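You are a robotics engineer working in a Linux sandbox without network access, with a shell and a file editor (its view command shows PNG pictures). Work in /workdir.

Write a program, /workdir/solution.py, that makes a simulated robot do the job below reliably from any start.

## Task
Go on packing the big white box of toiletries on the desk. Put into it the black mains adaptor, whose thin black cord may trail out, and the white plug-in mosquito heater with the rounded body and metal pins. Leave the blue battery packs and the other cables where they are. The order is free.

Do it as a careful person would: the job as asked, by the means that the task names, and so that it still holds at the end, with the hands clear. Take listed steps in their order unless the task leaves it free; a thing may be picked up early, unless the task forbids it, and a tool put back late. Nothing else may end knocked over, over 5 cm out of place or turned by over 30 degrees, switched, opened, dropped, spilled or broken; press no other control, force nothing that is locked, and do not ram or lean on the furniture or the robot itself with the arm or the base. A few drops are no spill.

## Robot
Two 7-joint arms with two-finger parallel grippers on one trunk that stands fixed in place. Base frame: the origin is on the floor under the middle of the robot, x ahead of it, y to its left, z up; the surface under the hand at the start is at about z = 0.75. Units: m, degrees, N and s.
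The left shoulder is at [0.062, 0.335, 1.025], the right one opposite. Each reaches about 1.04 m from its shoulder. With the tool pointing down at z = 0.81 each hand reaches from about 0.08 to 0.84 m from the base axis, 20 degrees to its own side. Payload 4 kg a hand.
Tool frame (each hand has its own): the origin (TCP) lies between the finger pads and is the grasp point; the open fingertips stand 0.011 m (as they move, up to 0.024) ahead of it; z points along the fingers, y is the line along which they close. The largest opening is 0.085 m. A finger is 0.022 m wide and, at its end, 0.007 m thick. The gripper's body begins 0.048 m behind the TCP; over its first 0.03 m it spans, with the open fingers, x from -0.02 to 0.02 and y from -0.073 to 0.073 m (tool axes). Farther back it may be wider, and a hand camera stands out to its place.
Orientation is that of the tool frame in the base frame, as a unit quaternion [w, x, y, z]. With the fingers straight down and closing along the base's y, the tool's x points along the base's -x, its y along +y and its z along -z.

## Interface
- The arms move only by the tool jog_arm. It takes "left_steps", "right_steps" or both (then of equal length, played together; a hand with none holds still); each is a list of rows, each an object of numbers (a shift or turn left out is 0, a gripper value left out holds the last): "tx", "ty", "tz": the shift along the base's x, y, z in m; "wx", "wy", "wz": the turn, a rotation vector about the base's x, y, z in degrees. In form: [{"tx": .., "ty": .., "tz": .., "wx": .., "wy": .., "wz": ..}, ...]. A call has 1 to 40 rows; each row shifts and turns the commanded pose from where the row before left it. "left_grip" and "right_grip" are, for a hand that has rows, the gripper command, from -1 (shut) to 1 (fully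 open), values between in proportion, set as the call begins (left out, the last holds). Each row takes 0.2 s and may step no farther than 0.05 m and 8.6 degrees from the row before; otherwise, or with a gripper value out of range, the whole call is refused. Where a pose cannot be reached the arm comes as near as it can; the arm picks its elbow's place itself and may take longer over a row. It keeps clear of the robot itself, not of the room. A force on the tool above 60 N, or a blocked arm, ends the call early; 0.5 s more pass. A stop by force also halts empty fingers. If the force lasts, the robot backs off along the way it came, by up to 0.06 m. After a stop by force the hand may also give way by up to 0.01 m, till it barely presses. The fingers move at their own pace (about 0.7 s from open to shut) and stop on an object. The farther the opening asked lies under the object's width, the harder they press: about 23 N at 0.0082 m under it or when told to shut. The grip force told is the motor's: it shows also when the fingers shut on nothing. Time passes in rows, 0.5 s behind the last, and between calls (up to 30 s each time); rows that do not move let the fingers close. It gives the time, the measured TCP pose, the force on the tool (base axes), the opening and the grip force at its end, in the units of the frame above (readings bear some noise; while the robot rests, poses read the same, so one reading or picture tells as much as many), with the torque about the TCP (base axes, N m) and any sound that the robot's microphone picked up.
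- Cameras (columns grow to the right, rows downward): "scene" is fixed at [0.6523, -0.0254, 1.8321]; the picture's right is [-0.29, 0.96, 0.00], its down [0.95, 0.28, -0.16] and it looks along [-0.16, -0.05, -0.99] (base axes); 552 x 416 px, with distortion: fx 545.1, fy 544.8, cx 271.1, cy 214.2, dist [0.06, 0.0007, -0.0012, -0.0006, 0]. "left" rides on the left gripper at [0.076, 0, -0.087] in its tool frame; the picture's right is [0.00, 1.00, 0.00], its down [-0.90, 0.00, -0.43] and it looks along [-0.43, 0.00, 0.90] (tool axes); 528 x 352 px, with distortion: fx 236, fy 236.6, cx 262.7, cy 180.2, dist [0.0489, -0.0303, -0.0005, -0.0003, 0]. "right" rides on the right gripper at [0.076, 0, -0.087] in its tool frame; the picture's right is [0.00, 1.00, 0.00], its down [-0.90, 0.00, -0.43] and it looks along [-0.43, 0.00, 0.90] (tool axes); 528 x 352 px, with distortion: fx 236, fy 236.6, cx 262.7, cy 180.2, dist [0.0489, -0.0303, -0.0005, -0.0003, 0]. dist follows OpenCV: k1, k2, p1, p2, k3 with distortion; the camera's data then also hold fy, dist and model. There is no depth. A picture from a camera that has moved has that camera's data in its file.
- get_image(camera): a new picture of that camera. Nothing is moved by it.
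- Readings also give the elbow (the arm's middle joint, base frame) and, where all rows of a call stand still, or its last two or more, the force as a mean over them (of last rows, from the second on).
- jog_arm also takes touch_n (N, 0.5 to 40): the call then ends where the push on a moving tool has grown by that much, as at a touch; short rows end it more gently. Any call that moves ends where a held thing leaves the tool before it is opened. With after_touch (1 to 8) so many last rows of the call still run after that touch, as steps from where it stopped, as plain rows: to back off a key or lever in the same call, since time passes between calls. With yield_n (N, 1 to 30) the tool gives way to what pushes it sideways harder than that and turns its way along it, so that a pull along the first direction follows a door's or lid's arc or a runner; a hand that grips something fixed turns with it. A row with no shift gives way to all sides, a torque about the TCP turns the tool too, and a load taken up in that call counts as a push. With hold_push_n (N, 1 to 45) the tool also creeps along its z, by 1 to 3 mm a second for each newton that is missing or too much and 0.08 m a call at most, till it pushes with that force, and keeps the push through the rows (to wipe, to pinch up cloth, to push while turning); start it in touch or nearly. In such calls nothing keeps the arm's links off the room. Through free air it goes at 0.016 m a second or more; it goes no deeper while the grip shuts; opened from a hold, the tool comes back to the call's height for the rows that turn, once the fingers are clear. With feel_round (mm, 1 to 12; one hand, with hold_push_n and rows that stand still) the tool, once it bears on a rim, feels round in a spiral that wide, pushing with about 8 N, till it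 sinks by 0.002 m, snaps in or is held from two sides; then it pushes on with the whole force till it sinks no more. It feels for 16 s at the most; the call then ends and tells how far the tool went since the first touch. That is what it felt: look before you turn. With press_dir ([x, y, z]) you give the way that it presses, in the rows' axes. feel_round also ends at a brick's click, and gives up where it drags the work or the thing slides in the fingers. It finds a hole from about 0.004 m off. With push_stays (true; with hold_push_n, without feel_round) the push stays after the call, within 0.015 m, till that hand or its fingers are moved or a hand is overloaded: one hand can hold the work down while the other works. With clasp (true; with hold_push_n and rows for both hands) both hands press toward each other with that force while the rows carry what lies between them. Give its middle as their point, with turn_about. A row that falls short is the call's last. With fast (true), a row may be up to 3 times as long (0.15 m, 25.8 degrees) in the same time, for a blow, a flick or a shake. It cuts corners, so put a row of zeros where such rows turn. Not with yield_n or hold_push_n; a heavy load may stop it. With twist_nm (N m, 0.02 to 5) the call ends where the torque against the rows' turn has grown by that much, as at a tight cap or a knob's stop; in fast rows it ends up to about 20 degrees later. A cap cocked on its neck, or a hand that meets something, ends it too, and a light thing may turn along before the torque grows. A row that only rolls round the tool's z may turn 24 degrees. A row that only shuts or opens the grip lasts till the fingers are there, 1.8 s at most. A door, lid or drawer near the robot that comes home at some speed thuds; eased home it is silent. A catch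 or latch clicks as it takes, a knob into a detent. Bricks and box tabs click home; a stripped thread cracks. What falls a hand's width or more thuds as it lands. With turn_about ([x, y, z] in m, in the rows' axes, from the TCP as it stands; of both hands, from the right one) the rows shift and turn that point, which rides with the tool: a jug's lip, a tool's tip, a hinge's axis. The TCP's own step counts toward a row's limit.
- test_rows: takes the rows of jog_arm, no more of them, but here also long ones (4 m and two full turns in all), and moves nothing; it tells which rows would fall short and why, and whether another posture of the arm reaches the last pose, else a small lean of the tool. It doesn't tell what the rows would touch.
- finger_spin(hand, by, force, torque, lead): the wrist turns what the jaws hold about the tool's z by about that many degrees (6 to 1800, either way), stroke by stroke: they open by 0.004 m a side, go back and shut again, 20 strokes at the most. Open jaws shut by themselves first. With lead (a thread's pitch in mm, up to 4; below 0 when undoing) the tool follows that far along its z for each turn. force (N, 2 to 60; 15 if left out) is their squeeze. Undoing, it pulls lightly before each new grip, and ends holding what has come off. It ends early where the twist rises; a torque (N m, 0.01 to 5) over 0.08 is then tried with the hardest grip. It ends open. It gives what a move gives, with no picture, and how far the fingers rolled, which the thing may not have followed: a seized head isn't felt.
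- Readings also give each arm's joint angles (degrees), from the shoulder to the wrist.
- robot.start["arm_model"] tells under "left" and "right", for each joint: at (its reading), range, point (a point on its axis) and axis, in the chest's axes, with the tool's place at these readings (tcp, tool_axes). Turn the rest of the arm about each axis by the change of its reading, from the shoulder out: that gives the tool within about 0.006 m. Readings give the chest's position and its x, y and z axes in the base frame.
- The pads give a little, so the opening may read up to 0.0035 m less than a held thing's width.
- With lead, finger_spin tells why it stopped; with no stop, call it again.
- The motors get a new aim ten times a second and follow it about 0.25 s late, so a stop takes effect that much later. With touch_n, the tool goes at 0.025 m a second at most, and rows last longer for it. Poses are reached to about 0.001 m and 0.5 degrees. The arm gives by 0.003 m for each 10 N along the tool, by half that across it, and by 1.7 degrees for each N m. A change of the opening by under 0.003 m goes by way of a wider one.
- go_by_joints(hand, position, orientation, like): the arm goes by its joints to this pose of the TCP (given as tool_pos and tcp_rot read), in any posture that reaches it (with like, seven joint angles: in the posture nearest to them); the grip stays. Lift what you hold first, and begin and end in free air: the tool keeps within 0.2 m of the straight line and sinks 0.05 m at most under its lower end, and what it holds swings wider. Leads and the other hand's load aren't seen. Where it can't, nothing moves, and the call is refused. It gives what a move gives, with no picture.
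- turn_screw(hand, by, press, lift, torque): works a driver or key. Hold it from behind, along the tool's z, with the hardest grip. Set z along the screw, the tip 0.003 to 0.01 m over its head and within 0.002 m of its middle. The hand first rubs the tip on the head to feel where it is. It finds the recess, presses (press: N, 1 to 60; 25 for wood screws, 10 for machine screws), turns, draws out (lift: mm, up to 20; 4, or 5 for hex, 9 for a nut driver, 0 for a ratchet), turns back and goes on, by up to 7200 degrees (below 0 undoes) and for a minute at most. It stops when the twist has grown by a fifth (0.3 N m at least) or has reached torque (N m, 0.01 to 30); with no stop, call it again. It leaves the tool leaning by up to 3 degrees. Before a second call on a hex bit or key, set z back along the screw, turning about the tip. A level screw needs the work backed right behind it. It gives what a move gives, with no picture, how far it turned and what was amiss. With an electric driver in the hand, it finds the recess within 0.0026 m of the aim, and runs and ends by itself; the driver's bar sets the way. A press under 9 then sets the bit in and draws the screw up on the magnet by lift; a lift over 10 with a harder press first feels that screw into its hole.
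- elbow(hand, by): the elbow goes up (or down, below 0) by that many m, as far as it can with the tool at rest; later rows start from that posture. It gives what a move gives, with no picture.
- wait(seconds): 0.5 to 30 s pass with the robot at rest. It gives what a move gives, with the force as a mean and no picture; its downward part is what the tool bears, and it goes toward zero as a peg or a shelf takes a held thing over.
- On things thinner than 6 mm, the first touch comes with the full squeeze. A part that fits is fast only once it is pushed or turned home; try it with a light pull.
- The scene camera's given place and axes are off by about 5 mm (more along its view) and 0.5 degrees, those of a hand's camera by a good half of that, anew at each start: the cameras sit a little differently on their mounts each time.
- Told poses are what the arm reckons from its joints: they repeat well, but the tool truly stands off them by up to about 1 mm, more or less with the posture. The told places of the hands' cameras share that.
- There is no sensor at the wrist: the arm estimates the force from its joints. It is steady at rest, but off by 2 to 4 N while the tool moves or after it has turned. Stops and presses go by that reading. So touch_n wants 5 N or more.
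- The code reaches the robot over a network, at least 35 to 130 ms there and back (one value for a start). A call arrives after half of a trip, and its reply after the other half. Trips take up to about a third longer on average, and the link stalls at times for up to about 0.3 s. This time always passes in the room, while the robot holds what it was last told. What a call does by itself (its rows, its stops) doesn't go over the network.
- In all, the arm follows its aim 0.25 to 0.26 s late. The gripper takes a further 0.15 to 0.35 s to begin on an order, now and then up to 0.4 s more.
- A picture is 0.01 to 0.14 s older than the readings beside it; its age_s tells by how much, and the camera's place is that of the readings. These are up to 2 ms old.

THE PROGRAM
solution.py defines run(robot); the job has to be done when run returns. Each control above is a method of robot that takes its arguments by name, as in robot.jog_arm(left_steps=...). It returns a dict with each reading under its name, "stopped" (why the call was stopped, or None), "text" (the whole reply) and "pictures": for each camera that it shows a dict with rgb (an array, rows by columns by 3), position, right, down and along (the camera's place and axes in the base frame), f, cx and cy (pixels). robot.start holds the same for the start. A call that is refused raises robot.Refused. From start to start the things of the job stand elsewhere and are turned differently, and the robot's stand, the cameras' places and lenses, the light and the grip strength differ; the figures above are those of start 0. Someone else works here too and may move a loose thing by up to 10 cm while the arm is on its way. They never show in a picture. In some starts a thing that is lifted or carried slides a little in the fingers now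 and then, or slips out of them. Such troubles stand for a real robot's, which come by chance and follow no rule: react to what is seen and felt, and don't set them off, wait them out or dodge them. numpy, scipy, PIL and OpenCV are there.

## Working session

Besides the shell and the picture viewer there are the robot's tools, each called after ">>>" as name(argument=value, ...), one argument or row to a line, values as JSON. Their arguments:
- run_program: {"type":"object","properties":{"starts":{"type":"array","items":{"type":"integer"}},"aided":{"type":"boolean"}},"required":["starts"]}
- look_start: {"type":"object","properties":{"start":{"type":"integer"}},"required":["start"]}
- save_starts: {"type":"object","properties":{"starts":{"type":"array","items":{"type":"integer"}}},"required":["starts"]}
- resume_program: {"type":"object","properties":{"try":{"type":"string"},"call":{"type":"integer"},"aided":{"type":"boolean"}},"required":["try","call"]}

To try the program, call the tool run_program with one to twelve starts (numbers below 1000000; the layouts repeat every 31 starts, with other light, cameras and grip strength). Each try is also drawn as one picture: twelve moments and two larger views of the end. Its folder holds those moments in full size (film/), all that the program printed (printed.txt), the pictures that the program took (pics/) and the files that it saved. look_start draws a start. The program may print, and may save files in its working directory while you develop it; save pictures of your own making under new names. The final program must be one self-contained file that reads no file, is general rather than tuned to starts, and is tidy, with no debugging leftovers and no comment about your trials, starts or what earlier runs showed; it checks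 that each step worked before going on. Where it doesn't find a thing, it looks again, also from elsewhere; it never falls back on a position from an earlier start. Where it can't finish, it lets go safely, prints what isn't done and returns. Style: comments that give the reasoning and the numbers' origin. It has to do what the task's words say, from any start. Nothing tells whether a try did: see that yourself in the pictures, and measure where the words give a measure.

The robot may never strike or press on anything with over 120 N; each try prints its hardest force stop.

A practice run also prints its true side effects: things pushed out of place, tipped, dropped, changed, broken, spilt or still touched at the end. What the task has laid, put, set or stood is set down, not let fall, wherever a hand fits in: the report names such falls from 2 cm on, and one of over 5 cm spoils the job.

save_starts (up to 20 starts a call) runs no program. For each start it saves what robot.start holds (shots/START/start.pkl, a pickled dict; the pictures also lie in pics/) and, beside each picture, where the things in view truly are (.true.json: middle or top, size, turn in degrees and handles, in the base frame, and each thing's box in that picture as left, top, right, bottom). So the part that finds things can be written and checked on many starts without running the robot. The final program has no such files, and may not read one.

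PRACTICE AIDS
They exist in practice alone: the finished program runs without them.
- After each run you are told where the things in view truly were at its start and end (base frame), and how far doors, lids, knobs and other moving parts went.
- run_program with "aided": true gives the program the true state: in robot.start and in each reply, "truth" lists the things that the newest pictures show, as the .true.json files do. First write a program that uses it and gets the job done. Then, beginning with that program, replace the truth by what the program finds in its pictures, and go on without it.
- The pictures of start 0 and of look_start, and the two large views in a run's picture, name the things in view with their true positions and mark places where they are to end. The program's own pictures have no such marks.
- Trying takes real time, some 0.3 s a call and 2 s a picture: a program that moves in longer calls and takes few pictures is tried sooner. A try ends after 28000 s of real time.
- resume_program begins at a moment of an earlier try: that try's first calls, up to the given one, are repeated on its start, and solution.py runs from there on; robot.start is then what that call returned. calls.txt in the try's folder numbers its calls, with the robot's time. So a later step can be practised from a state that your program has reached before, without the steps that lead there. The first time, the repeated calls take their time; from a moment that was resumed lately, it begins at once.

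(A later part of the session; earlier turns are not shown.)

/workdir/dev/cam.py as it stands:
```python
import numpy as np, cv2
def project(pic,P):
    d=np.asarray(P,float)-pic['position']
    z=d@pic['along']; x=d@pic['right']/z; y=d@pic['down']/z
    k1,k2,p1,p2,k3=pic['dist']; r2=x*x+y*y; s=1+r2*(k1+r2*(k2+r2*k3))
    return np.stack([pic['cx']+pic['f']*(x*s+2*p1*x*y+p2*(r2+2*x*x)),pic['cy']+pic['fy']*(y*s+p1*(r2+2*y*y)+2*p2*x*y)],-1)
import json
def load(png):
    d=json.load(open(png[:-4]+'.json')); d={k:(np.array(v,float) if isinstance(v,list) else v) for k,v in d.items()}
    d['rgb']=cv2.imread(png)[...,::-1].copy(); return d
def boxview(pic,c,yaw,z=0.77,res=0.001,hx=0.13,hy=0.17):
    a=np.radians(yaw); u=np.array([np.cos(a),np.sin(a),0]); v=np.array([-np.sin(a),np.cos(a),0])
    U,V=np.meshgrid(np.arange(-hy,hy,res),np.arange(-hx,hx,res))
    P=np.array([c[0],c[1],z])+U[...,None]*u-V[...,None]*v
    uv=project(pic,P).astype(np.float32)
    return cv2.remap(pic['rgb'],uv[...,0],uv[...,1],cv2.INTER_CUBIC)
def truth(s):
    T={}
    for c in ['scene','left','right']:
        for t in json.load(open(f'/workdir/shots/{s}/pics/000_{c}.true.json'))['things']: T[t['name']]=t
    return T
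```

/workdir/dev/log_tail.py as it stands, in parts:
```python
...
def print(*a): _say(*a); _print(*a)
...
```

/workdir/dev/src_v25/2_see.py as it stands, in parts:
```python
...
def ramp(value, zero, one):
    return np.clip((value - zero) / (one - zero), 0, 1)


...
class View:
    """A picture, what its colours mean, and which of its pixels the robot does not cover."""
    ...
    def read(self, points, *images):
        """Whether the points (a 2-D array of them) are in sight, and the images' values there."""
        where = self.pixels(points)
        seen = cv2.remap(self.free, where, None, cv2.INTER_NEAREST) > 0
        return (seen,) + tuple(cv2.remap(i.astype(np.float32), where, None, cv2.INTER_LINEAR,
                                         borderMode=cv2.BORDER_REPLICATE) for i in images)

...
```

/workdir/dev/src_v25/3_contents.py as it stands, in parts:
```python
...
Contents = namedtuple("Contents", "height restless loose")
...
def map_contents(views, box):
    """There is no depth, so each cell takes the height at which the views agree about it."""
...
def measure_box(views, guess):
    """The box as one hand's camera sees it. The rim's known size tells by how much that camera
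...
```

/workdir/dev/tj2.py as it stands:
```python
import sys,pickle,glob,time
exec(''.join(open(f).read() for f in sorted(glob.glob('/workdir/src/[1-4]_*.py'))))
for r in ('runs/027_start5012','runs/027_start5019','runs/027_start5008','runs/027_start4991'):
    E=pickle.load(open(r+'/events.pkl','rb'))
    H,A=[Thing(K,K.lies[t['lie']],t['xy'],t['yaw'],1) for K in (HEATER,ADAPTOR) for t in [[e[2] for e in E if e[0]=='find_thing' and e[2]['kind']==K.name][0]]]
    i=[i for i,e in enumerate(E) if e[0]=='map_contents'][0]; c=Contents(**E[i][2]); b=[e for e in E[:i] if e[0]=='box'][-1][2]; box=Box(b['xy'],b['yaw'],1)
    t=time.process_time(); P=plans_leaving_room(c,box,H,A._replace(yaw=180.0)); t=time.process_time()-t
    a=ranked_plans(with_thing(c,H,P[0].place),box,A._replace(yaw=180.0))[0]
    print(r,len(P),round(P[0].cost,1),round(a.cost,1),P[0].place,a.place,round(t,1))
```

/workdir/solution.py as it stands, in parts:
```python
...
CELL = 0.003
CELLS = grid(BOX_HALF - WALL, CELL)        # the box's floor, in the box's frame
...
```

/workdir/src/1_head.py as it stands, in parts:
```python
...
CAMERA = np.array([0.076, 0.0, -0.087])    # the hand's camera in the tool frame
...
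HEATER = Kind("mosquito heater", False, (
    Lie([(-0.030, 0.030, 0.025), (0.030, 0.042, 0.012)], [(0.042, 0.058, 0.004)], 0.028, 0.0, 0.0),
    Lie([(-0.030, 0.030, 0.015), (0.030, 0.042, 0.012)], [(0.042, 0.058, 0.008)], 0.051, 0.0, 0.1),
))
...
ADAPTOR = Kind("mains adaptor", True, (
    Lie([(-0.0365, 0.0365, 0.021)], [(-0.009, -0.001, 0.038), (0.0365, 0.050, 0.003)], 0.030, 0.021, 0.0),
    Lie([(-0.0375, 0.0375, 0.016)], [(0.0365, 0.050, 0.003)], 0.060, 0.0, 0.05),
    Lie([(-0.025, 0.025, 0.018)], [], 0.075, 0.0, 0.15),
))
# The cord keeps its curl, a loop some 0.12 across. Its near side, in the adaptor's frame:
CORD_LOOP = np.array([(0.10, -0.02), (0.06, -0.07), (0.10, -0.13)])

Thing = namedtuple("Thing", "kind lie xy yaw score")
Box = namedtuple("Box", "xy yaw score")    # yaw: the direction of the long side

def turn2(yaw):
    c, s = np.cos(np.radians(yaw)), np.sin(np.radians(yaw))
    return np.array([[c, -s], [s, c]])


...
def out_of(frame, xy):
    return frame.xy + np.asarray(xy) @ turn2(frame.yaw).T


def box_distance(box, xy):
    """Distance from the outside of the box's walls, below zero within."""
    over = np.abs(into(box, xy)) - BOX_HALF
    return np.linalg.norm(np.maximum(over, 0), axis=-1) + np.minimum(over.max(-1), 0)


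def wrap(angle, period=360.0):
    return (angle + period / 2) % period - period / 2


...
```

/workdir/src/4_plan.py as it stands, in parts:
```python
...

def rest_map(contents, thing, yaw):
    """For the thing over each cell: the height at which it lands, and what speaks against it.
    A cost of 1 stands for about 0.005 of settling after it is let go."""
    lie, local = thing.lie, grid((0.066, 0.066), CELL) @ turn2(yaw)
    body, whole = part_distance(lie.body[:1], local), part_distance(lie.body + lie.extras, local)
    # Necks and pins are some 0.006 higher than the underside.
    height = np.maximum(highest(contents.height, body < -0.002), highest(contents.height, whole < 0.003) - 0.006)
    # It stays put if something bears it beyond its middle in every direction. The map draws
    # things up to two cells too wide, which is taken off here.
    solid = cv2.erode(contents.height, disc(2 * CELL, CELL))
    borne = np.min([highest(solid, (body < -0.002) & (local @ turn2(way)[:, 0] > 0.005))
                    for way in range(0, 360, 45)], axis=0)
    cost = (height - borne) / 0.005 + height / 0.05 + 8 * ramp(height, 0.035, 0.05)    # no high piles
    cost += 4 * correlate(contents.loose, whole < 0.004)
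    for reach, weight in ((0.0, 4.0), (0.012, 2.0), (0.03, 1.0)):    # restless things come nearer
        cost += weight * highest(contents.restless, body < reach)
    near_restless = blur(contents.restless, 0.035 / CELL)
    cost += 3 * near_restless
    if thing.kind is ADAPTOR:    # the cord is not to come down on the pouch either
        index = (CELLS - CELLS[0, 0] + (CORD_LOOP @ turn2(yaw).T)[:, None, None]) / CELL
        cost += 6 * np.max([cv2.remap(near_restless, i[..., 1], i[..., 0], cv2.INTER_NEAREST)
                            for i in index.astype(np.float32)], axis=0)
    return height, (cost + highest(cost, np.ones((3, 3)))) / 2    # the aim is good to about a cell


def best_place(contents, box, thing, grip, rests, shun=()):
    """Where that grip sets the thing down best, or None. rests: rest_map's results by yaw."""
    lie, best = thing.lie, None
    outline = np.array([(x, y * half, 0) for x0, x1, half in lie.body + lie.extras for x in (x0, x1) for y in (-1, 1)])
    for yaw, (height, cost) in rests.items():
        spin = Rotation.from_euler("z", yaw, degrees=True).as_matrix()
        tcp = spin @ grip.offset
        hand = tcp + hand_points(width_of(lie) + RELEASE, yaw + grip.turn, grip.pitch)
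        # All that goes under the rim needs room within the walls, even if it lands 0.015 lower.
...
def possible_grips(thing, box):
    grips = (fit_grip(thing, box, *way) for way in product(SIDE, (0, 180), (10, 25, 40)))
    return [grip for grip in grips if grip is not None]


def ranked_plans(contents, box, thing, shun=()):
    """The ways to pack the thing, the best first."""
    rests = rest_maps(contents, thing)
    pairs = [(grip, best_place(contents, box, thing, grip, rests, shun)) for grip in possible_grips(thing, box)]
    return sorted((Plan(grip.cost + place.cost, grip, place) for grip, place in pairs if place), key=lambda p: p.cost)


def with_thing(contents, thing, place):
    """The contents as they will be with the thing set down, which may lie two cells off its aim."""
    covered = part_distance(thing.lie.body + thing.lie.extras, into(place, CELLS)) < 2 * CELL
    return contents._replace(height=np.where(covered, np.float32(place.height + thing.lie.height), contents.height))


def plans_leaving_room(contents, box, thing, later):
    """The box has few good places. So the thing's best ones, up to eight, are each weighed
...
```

View /workdir/dev/a.png

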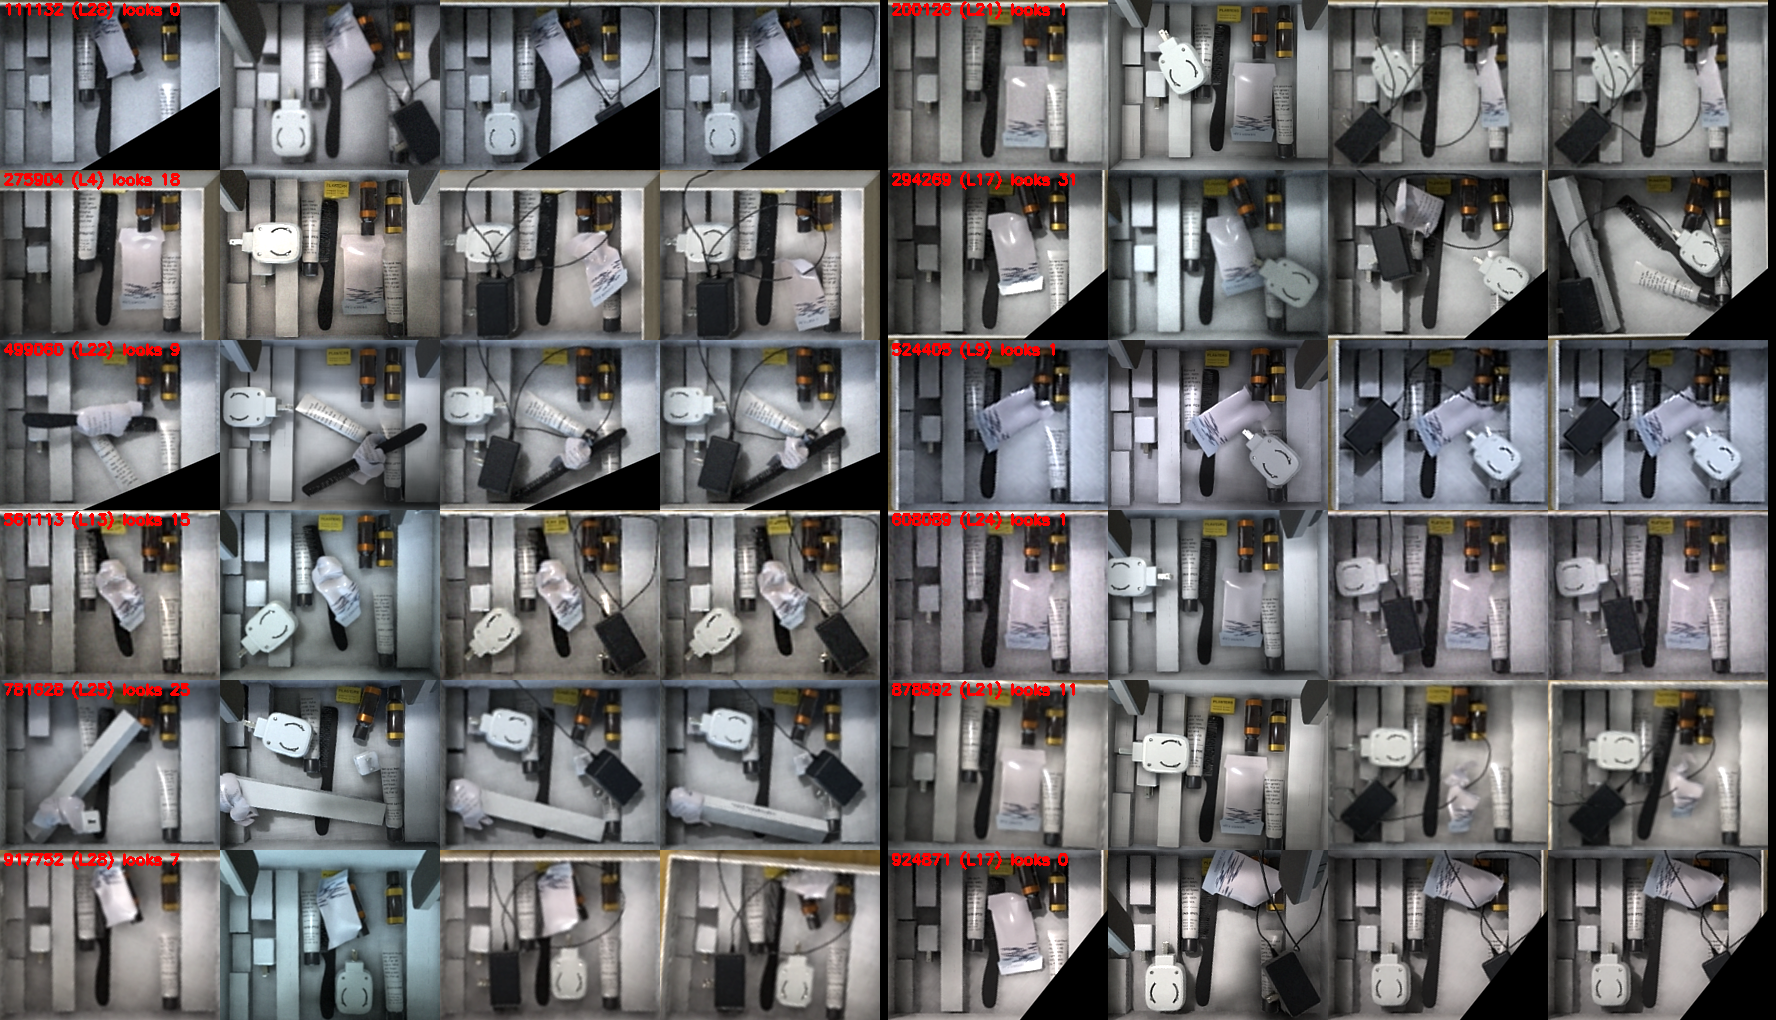

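```bash
cd /workdir && cat > dev/firstmaps.py <<'EOF'
# first map of the contents and the two things, from the pictures of clean runs
import sys,pickle,glob; sys.path.insert(0,'/workdir/dev')
exec(''.join(open(f).read() for f in sorted(glob.glob('/workdir/src/[1-4]_*.py'))))
from cam import load,boxview,truth
from multiprocessing import Pool
cv2.setNumThreads(1)
parked=pickle.load(open('runs/027_start5014/log.pkl','rb'))[-1]['state']
def view(f):
    p=load(f); hand=f.split('_')[-1][:-4]; st=dict(parked)
    R=np.array([p['right'],p['down'],p['along']]).T@np.array([[0,1,0],[-0.9026,0,-0.4305],[-0.4305,0,0.9026]])
    x,y,z,w=Rotation.from_matrix(R).as_quat(); st[hand+'_tcp_rot']=[w,x,y,z]; st[hand+'_tool_pos']=p['position']-R@CAMERA; st[hand+'_width']=0.085
    return View(hand,p,st)
def one(r):
    n=int(r.split('start')[1]); T=truth(n%31)
    b=T['big white box']; box=Box(np.array(b['centre'][:2]),b['yaw']%180,1)
    fs=[f for f in sorted(glob.glob(r+'/pics/*.png')) if 'scene' not in f and '/000' not in f]
    fs=[f for f in fs if np.linalg.norm(load(f)['position'][:2]-box.xy)<0.12 and load(f)['position'][2]>1.06][:4]
    V=[view(f) for f in fs]; box=measure_box(V,box); c=map_contents(V,box)
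    h=np.array(T['white plug-in mosquito heater']['centre'][:2]); a=np.array(T['black mains adaptor']['centre'][:2])+[-0.004,0.007]
    im=boxview(V[-1].picture,box.xy,box.yaw,0.77,0.001,0.114,0.1515)[...,::-1]; im=np.clip(im*(170/np.percentile(im,80)),0,255).astype(np.uint8).copy()
    return dict(n=n,box=tuple(box),c=tuple(c),h=h,a=a,im=im)
if __name__=='__main__':
    R=[r for r in sorted(glob.glob('runs/029*')+glob.glob('runs/03[013]*')) if glob.glob(r+'/pics/*left.png')]
    with Pool(2) as p: out=p.map(one,R)
    pickle.dump(out,open('dev/firstmaps.pkl','wb')); print([(o['n']%31,round(o['box'][2],2)) for o in out])
EOF
time python3 dev/firstmaps.py 2>&1 | tail -5
```

```text
[(24, np.float64(0.89)), (3, np.float64(0.89)), (0, np.float64(0.9)), (11, np.float64(0.9)), (18, np.float64(0.9)), (3, np.float64(0.89)), (21, np.float64(0.95)), (17, np.float64(0.84)), (27, np.float64(0.85)), (6, np.float64(0.73)), (13, np.float64(0.92)), (12, np.float64(0.86)), (29, np.float64(0.84)), (20, np.float64(0.88)), (10, np.float64(0.89)), (1, np.float64(0.84)), (4, np.float64(0.92)), (26, np.float64(0.8)), (7, np.float64(0.82)), (15, np.float64(0.88)), (22, np.float64(0.87)), (21, np.float64(0.88)), (15, np.float64(0.89)), (24, np.float64(0.86)), (1, np.float64(0.88)), (4, np.float64(0.9)), (24, np.float64(0.85)), (13, np.float64(0.95)), (22, np.float64(0.89)), (10, np.float64(0.89)), (21, np.float64(0.91)), (14, np.float64(0.8)), (28, np.float64(0.88)), (21, np.float64(0.94)), (4, np.float64(0.89)), (17, np.float64(0.8)), (22, np.float64(0.91)), (9, np.float64(0.91)), (13, np.float64(0.88)), (24, np.float64(0.91)), (25, np.float64(0.89)), (21, np.float64(0.91)), (28, np.float64(0.89)), (17, np.float64(0.83))]
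real	0m28.389s
user	0m45.346s
sys	0m4.983s
```

```bash
cd /workdir && cat > dev/tcord3.py <<'EOF'
import sys,pickle,glob,os
from multiprocessing import Pool
src=''.join(open(f).read() for f in sorted(glob.glob('/workdir/src/[1-4]_*.py'))); exec(src)
cv2.setNumThreads(1)
old=src[src.index('def rest_map('):src.index('def best_place(')]
new=old.replace("cost += 6 * np.max([cv2.remap(near_restless,","cost += %s * np.max([cv2.remap(ramp(near_restless, %s),"%(os.environ.get('W','5'),os.environ.get('R','0.05, 0.25')))
assert new!=old
def one(o):
    box=Box(*o['box']); c=Contents(*o['c']); im=o['im'].copy()
    H,A=Thing(HEATER,HEATER.lies[0],o['h'],-90,1),Thing(ADAPTOR,ADAPTOR.lies[0],o['a'],-149,1)
    px=lambda xy:np.round((xy*[1,-1]+[0.1515,0.114])/0.001).astype(np.int32); txt='L%d'%(o['n']%31)
    for code,col in ((new,(0,255,0)),):
        exec(code,globals())
        h=plans_leaving_room(c,box,H,A._replace(yaw=180.0))[0]; a=ranked_plans(with_thing(c,H,h.place),box,A)[0]
        txt+=' %d %.1f+%.1f'%(o['n'],h.cost,a.cost)
        for thing,plan,cl in ((H,h,(255,128,0)),(A,a,col)):
            for x0,x1,w in thing.lie.body+thing.lie.extras[1:]:
                cv2.polylines(im,[px(out_of(plan.place,np.array([(x0,-w),(x1,-w),(x1,w),(x0,w)])))],True,cl,2)
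        cv2.polylines(im,[px(out_of(a.place,CORD_LOOP))],False,col,2)
    r=cv2.resize((c.restless.T[::-1]>0.5).astype(np.uint8),None,fx=3,fy=3,interpolation=0)
    cs,_=cv2.findContours(r,cv2.RETR_LIST,cv2.CHAIN_APPROX_SIMPLE); cv2.drawContours(im,cs,-1,(255,0,255),1,offset=(1,1))
    if abs(wrap(box.yaw-90))>90: im=im[::-1,::-1].copy()
    cv2.putText(im,txt,(3,14),0,0.5,(0,255,255),2)
    return im
if __name__=='__main__':
    O=sorted(pickle.load(open('dev/firstmaps.pkl','rb')),key=lambda o:o['n']%31)
    if len(sys.argv)>1: O=[o for o in O if str(o['n']%31) in sys.argv[1:]]
    with Pool(2) as p: ims=p.map(one,O,1)
    while len(ims)%6: ims.append(ims[0]*0)
    cv2.imwrite('dev/a.png',np.vstack([np.hstack(ims[i:i+6]) for i in range(0,len(ims),6)])); print(len(ims))
EOF
time python3 dev/tcord3.py 4 9 13 17 21 24 28 22 12
```

```text
30
real	1m36.602s
user	3m9.807s
sys	0m1.303s
```

View /workdir/dev/a.png

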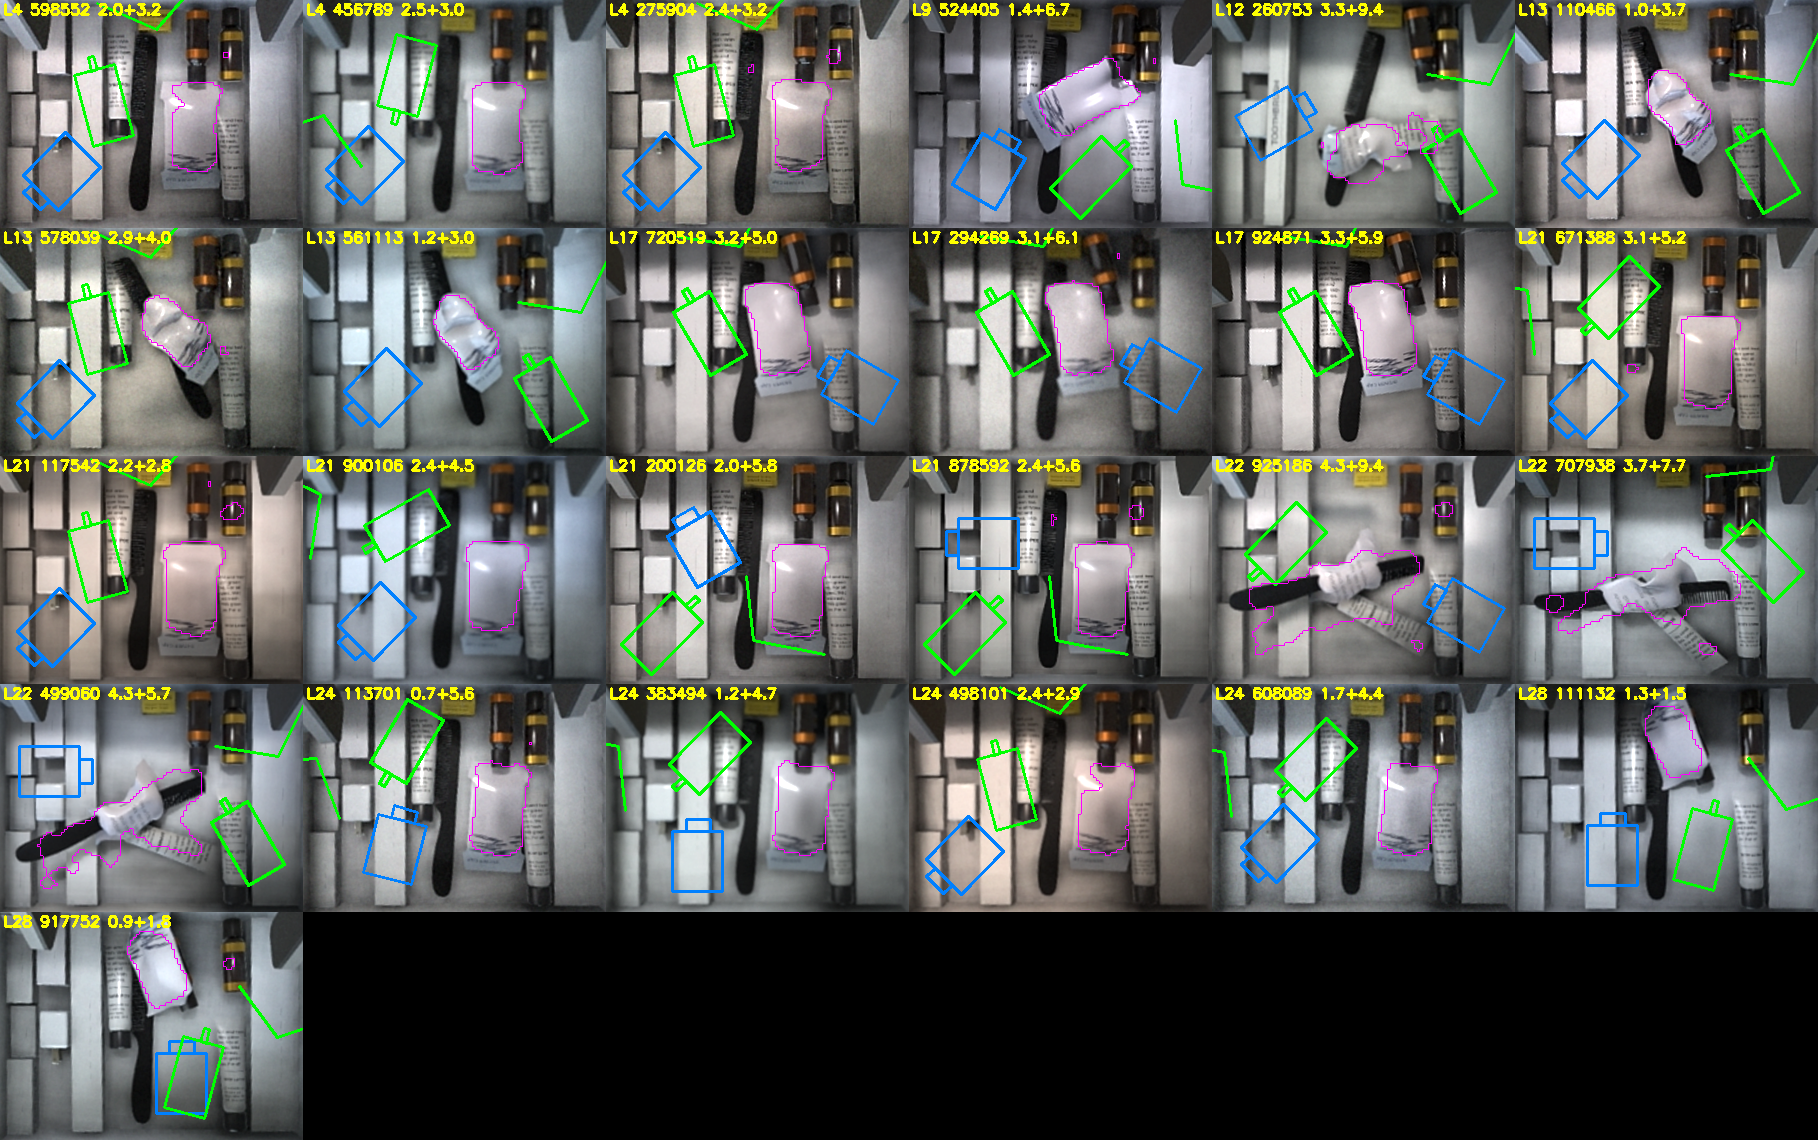

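```bash
cd /workdir && cp -r src dev/src_v26 && cp solution.py dev/solution_v26.py && sed -i 's/^old=src\[src.index(.def rest_map/CORD_LOOP=np.array([(0.10,-0.02),(0.06,-0.07),(0.10,-0.13),(0.11,-0.075)])\n&/' dev/tcord3.py && time python3 dev/tcord3.py
```

```text
multiprocessing.pool.RemoteTraceback: 
"""
Traceback (most recent call last):
  File "/workdir/dev/tcord3.py", line 15, in one
    h=plans_leaving_room(c,box,H,A._replace(yaw=180.0))[0]; a=ranked_plans(with_thing(c,H,h.place),box,A)[0]
      ~~~~~~~~~~~~~~~~~~~~~~~~~~~~~~~~~~~~~~~~~~~~~~~~~^^^
IndexError: list index out of range
"""

The above exception was the direct cause of the following exception:

Traceback (most recent call last):
  File "/workdir/dev/tcord3.py", line 29, in <module>
    with Pool(2) as p: ims=p.map(one,O,1)
                           ~~~~~^^^^^^^^^
IndexError: list index out of range

real	2m30.847s
user	4m50.950s
sys	0m2.702s
```

```bash
cd /workdir && python3 - <<'EOF'
import pickle,glob
exec(''.join(open(f).read() for f in sorted(glob.glob('/workdir/src/[1-4]_*.py'))))
for o in pickle.load(open('dev/firstmaps.pkl','rb')):
    box=Box(*o['box']); H,A=Thing(HEATER,HEATER.lies[0],o['h'],-90,1),Thing(ADAPTOR,ADAPTOR.lies[0],o['a'],-149,1)
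    n=[len(possible_grips(t,box)) for t in (H,A,A._replace(yaw=180.0))]
    if min(n)==0: print(o['n'],o['n']%31,n,'heater to wall %.3f'%box_distance(box,o['h']),'adaptor %.3f'%box_distance(box,o['a']))
EOF
python3 - <<'EOF'
p='/workdir/dev/tcord3.py'; s=open(p).read()
s=s.replace("    px=lambda","    while not possible_grips(H,box): H=H._replace(xy=H.xy-[0.04,0])\n    while not possible_grips(A,box): A=A._replace(xy=A.xy-[0.04,0])\n    px=lambda",1)
open(p,'w').write(s)
EOF
time python3 dev/tcord3.py
```

```text
535598 11 [0, 6, 6] heater to wall 0.063 adaptor 0.087
980567 6 [0, 8, 6] heater to wall 0.071 adaptor 0.188
374211 10 [0, 7, 6] heater to wall 0.065 adaptor 0.112
764253 10 [0, 7, 6] heater to wall 0.067 adaptor 0.112
906082 14 [0, 6, 5] heater to wall 0.068 adaptor 0.161
781628 25 [0, 7, 6] heater to wall 0.070 adaptor 0.109
48
real	2m27.277s
user	4m47.844s
sys	0m2.759s
```

View /workdir/dev/a.png

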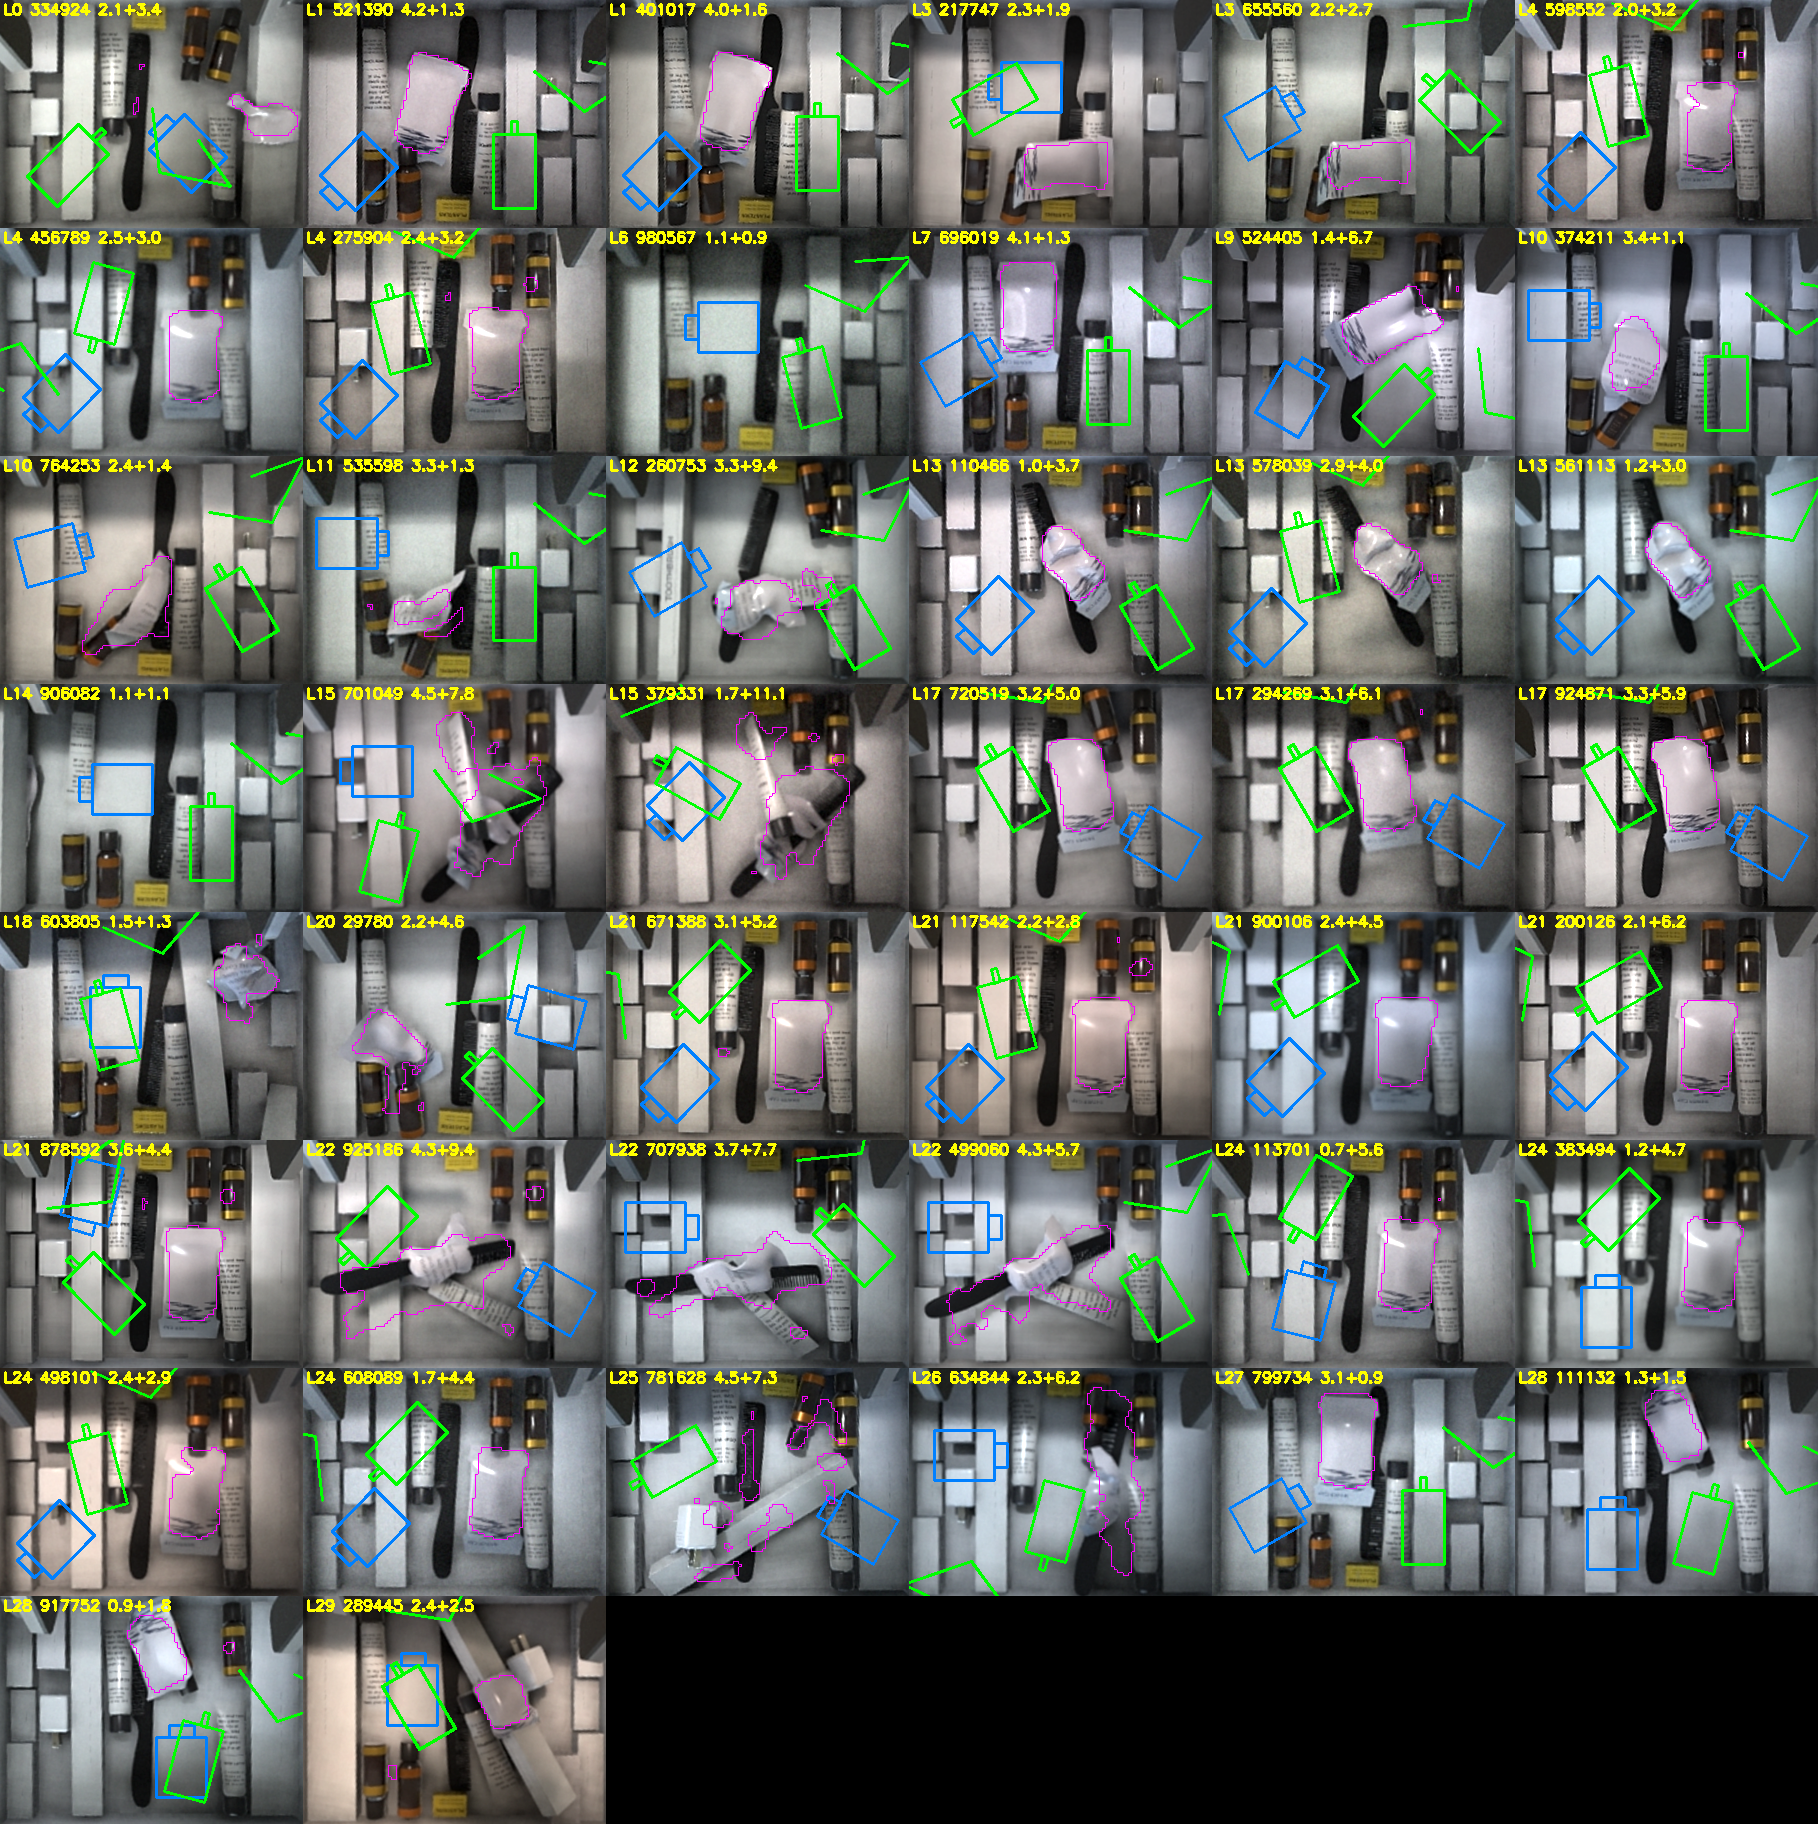

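```bash
cd /workdir && python3 - <<'EOF'
p='src/4_plan.py'; s=open(p).read()
a=s.index('    if thing.kind is ADAPTOR:    # the cord'); b=s.index('    return height, (cost +')
s=s[:a]+'''    if thing.kind is ADAPTOR:    # even the cord's weight can set the pouch moving
        touched = ramp(near_restless, 0.05, 0.25)    # 1 over the pouch, fading within 0.04 of it
        index = (CELLS - CELLS[0, 0] + (CORD_LOOP @ turn2(yaw).T)[:, None, None]) / CELL
        cost += 5 * np.max([cv2.remap(touched, i[..., 1], i[..., 0], cv2.INTER_NEAREST)
                            for i in index.astype(np.float32)], axis=0)
'''+s[b:]
open(p,'w').write(s)
p='src/1_head.py'; s=open(p).read()
a=s.index('# The cord keeps its curl'); b=s.index('\nThing = namedtuple')
s=s[:a]+'''# The cord keeps its curl, a loop some 0.12 across: its near side and middle, in the adaptor's frame.
CORD_LOOP = np.array([(0.10, -0.02), (0.06, -0.07), (0.10, -0.13), (0.11, -0.075)])
'''+s[b:]
open(p,'w').write(s)
EOF
diff -r dev/src_v26 src; ./build.sh && python3 dev/tj2.py && md5sum solution.py && python3 - <<'EOF'
import random,os,re
used={int(re.search(r'start(\d+)',d).group(1)) for d in os.listdir('/workdir/runs') if 'start' in d}
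r=random.SystemRandom()
out=[31*r.randrange(400,32000)+l for l in (21,21,21,17,17,13,4,4,24,28,28,9)]
print(out,any(n in used for n in out))
EOF
```

```text
diff -r dev/src_v26/1_head.py src/1_head.py
54,55c54,55
< # The cord keeps its curl, a loop some 0.12 across. Its near side, in the adaptor's frame:
< CORD_LOOP = np.array([(0.10, -0.02), (0.06, -0.07), (0.10, -0.13)])
---
> # The cord keeps its curl, a loop some 0.12 across: its near side and middle, in the adaptor's frame.
> CORD_LOOP = np.array([(0.10, -0.02), (0.06, -0.07), (0.10, -0.13), (0.11, -0.075)])
diff -r dev/src_v26/4_plan.py src/4_plan.py
102c102,103
<     if thing.kind is ADAPTOR:    # the cord is not to come down on the pouch either
---
>     if thing.kind is ADAPTOR:    # even the cord's weight can set the pouch moving
>         touched = ramp(near_restless, 0.05, 0.25)    # 1 over the pouch, fading within 0.04 of it
104c105
<         cost += 6 * np.max([cv2.remap(near_restless, i[..., 1], i[..., 0], cv2.INTER_NEAREST)
---
>         cost += 5 * np.max([cv2.remap(touched, i[..., 1], i[..., 0], cv2.INTER_NEAREST)
1173 solution.py
runs/027_start5012 35 2.6 3.1 Place(xy=array([-0.096, -0.057]), yaw=225, height=0.02199999988079071, cost=2.2285204055306975) Place(xy=array([-0.054,  0.009]), yaw=105, height=0.020000001415610313, cost=2.743103394396002) 6.3
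runs/027_start5019 48 1.6 1.5 Place(xy=array([ 0.03 , -0.057]), yaw=90, height=0.003999999724328518, cost=1.113465744972229) Place(xy=array([ 0.042, -0.051]), yaw=75, height=0.03200000151991844, cost=1.541465677509462) 6.3
runs/027_start5008 56 3.2 5.6 Place(xy=array([ 0.096, -0.057]), yaw=135, height=0.01600000075995922, cost=2.7805783224404004) Place(xy=array([-0.048,  0.009]), yaw=120, height=0.01600000075995922, cost=5.253079118645178) 7.9
runs/027_start4991 7 0.8 0.8 Place(xy=array([ 0.03 , -0.045]), yaw=90, height=0.0020000000949949026, cost=0.7781490888595581) Place(xy=array([ 0.042, -0.045]), yaw=120, height=0.029999999329447746, cost=0.7663987588882444) 1.5
4d94325a60dae5af04b322f631d1c6f6  solution.py
[556161, 929711, 572188, 284318, 122684, 137622, 626421, 753924, 907828, 835571, 893138, 482152] False
```

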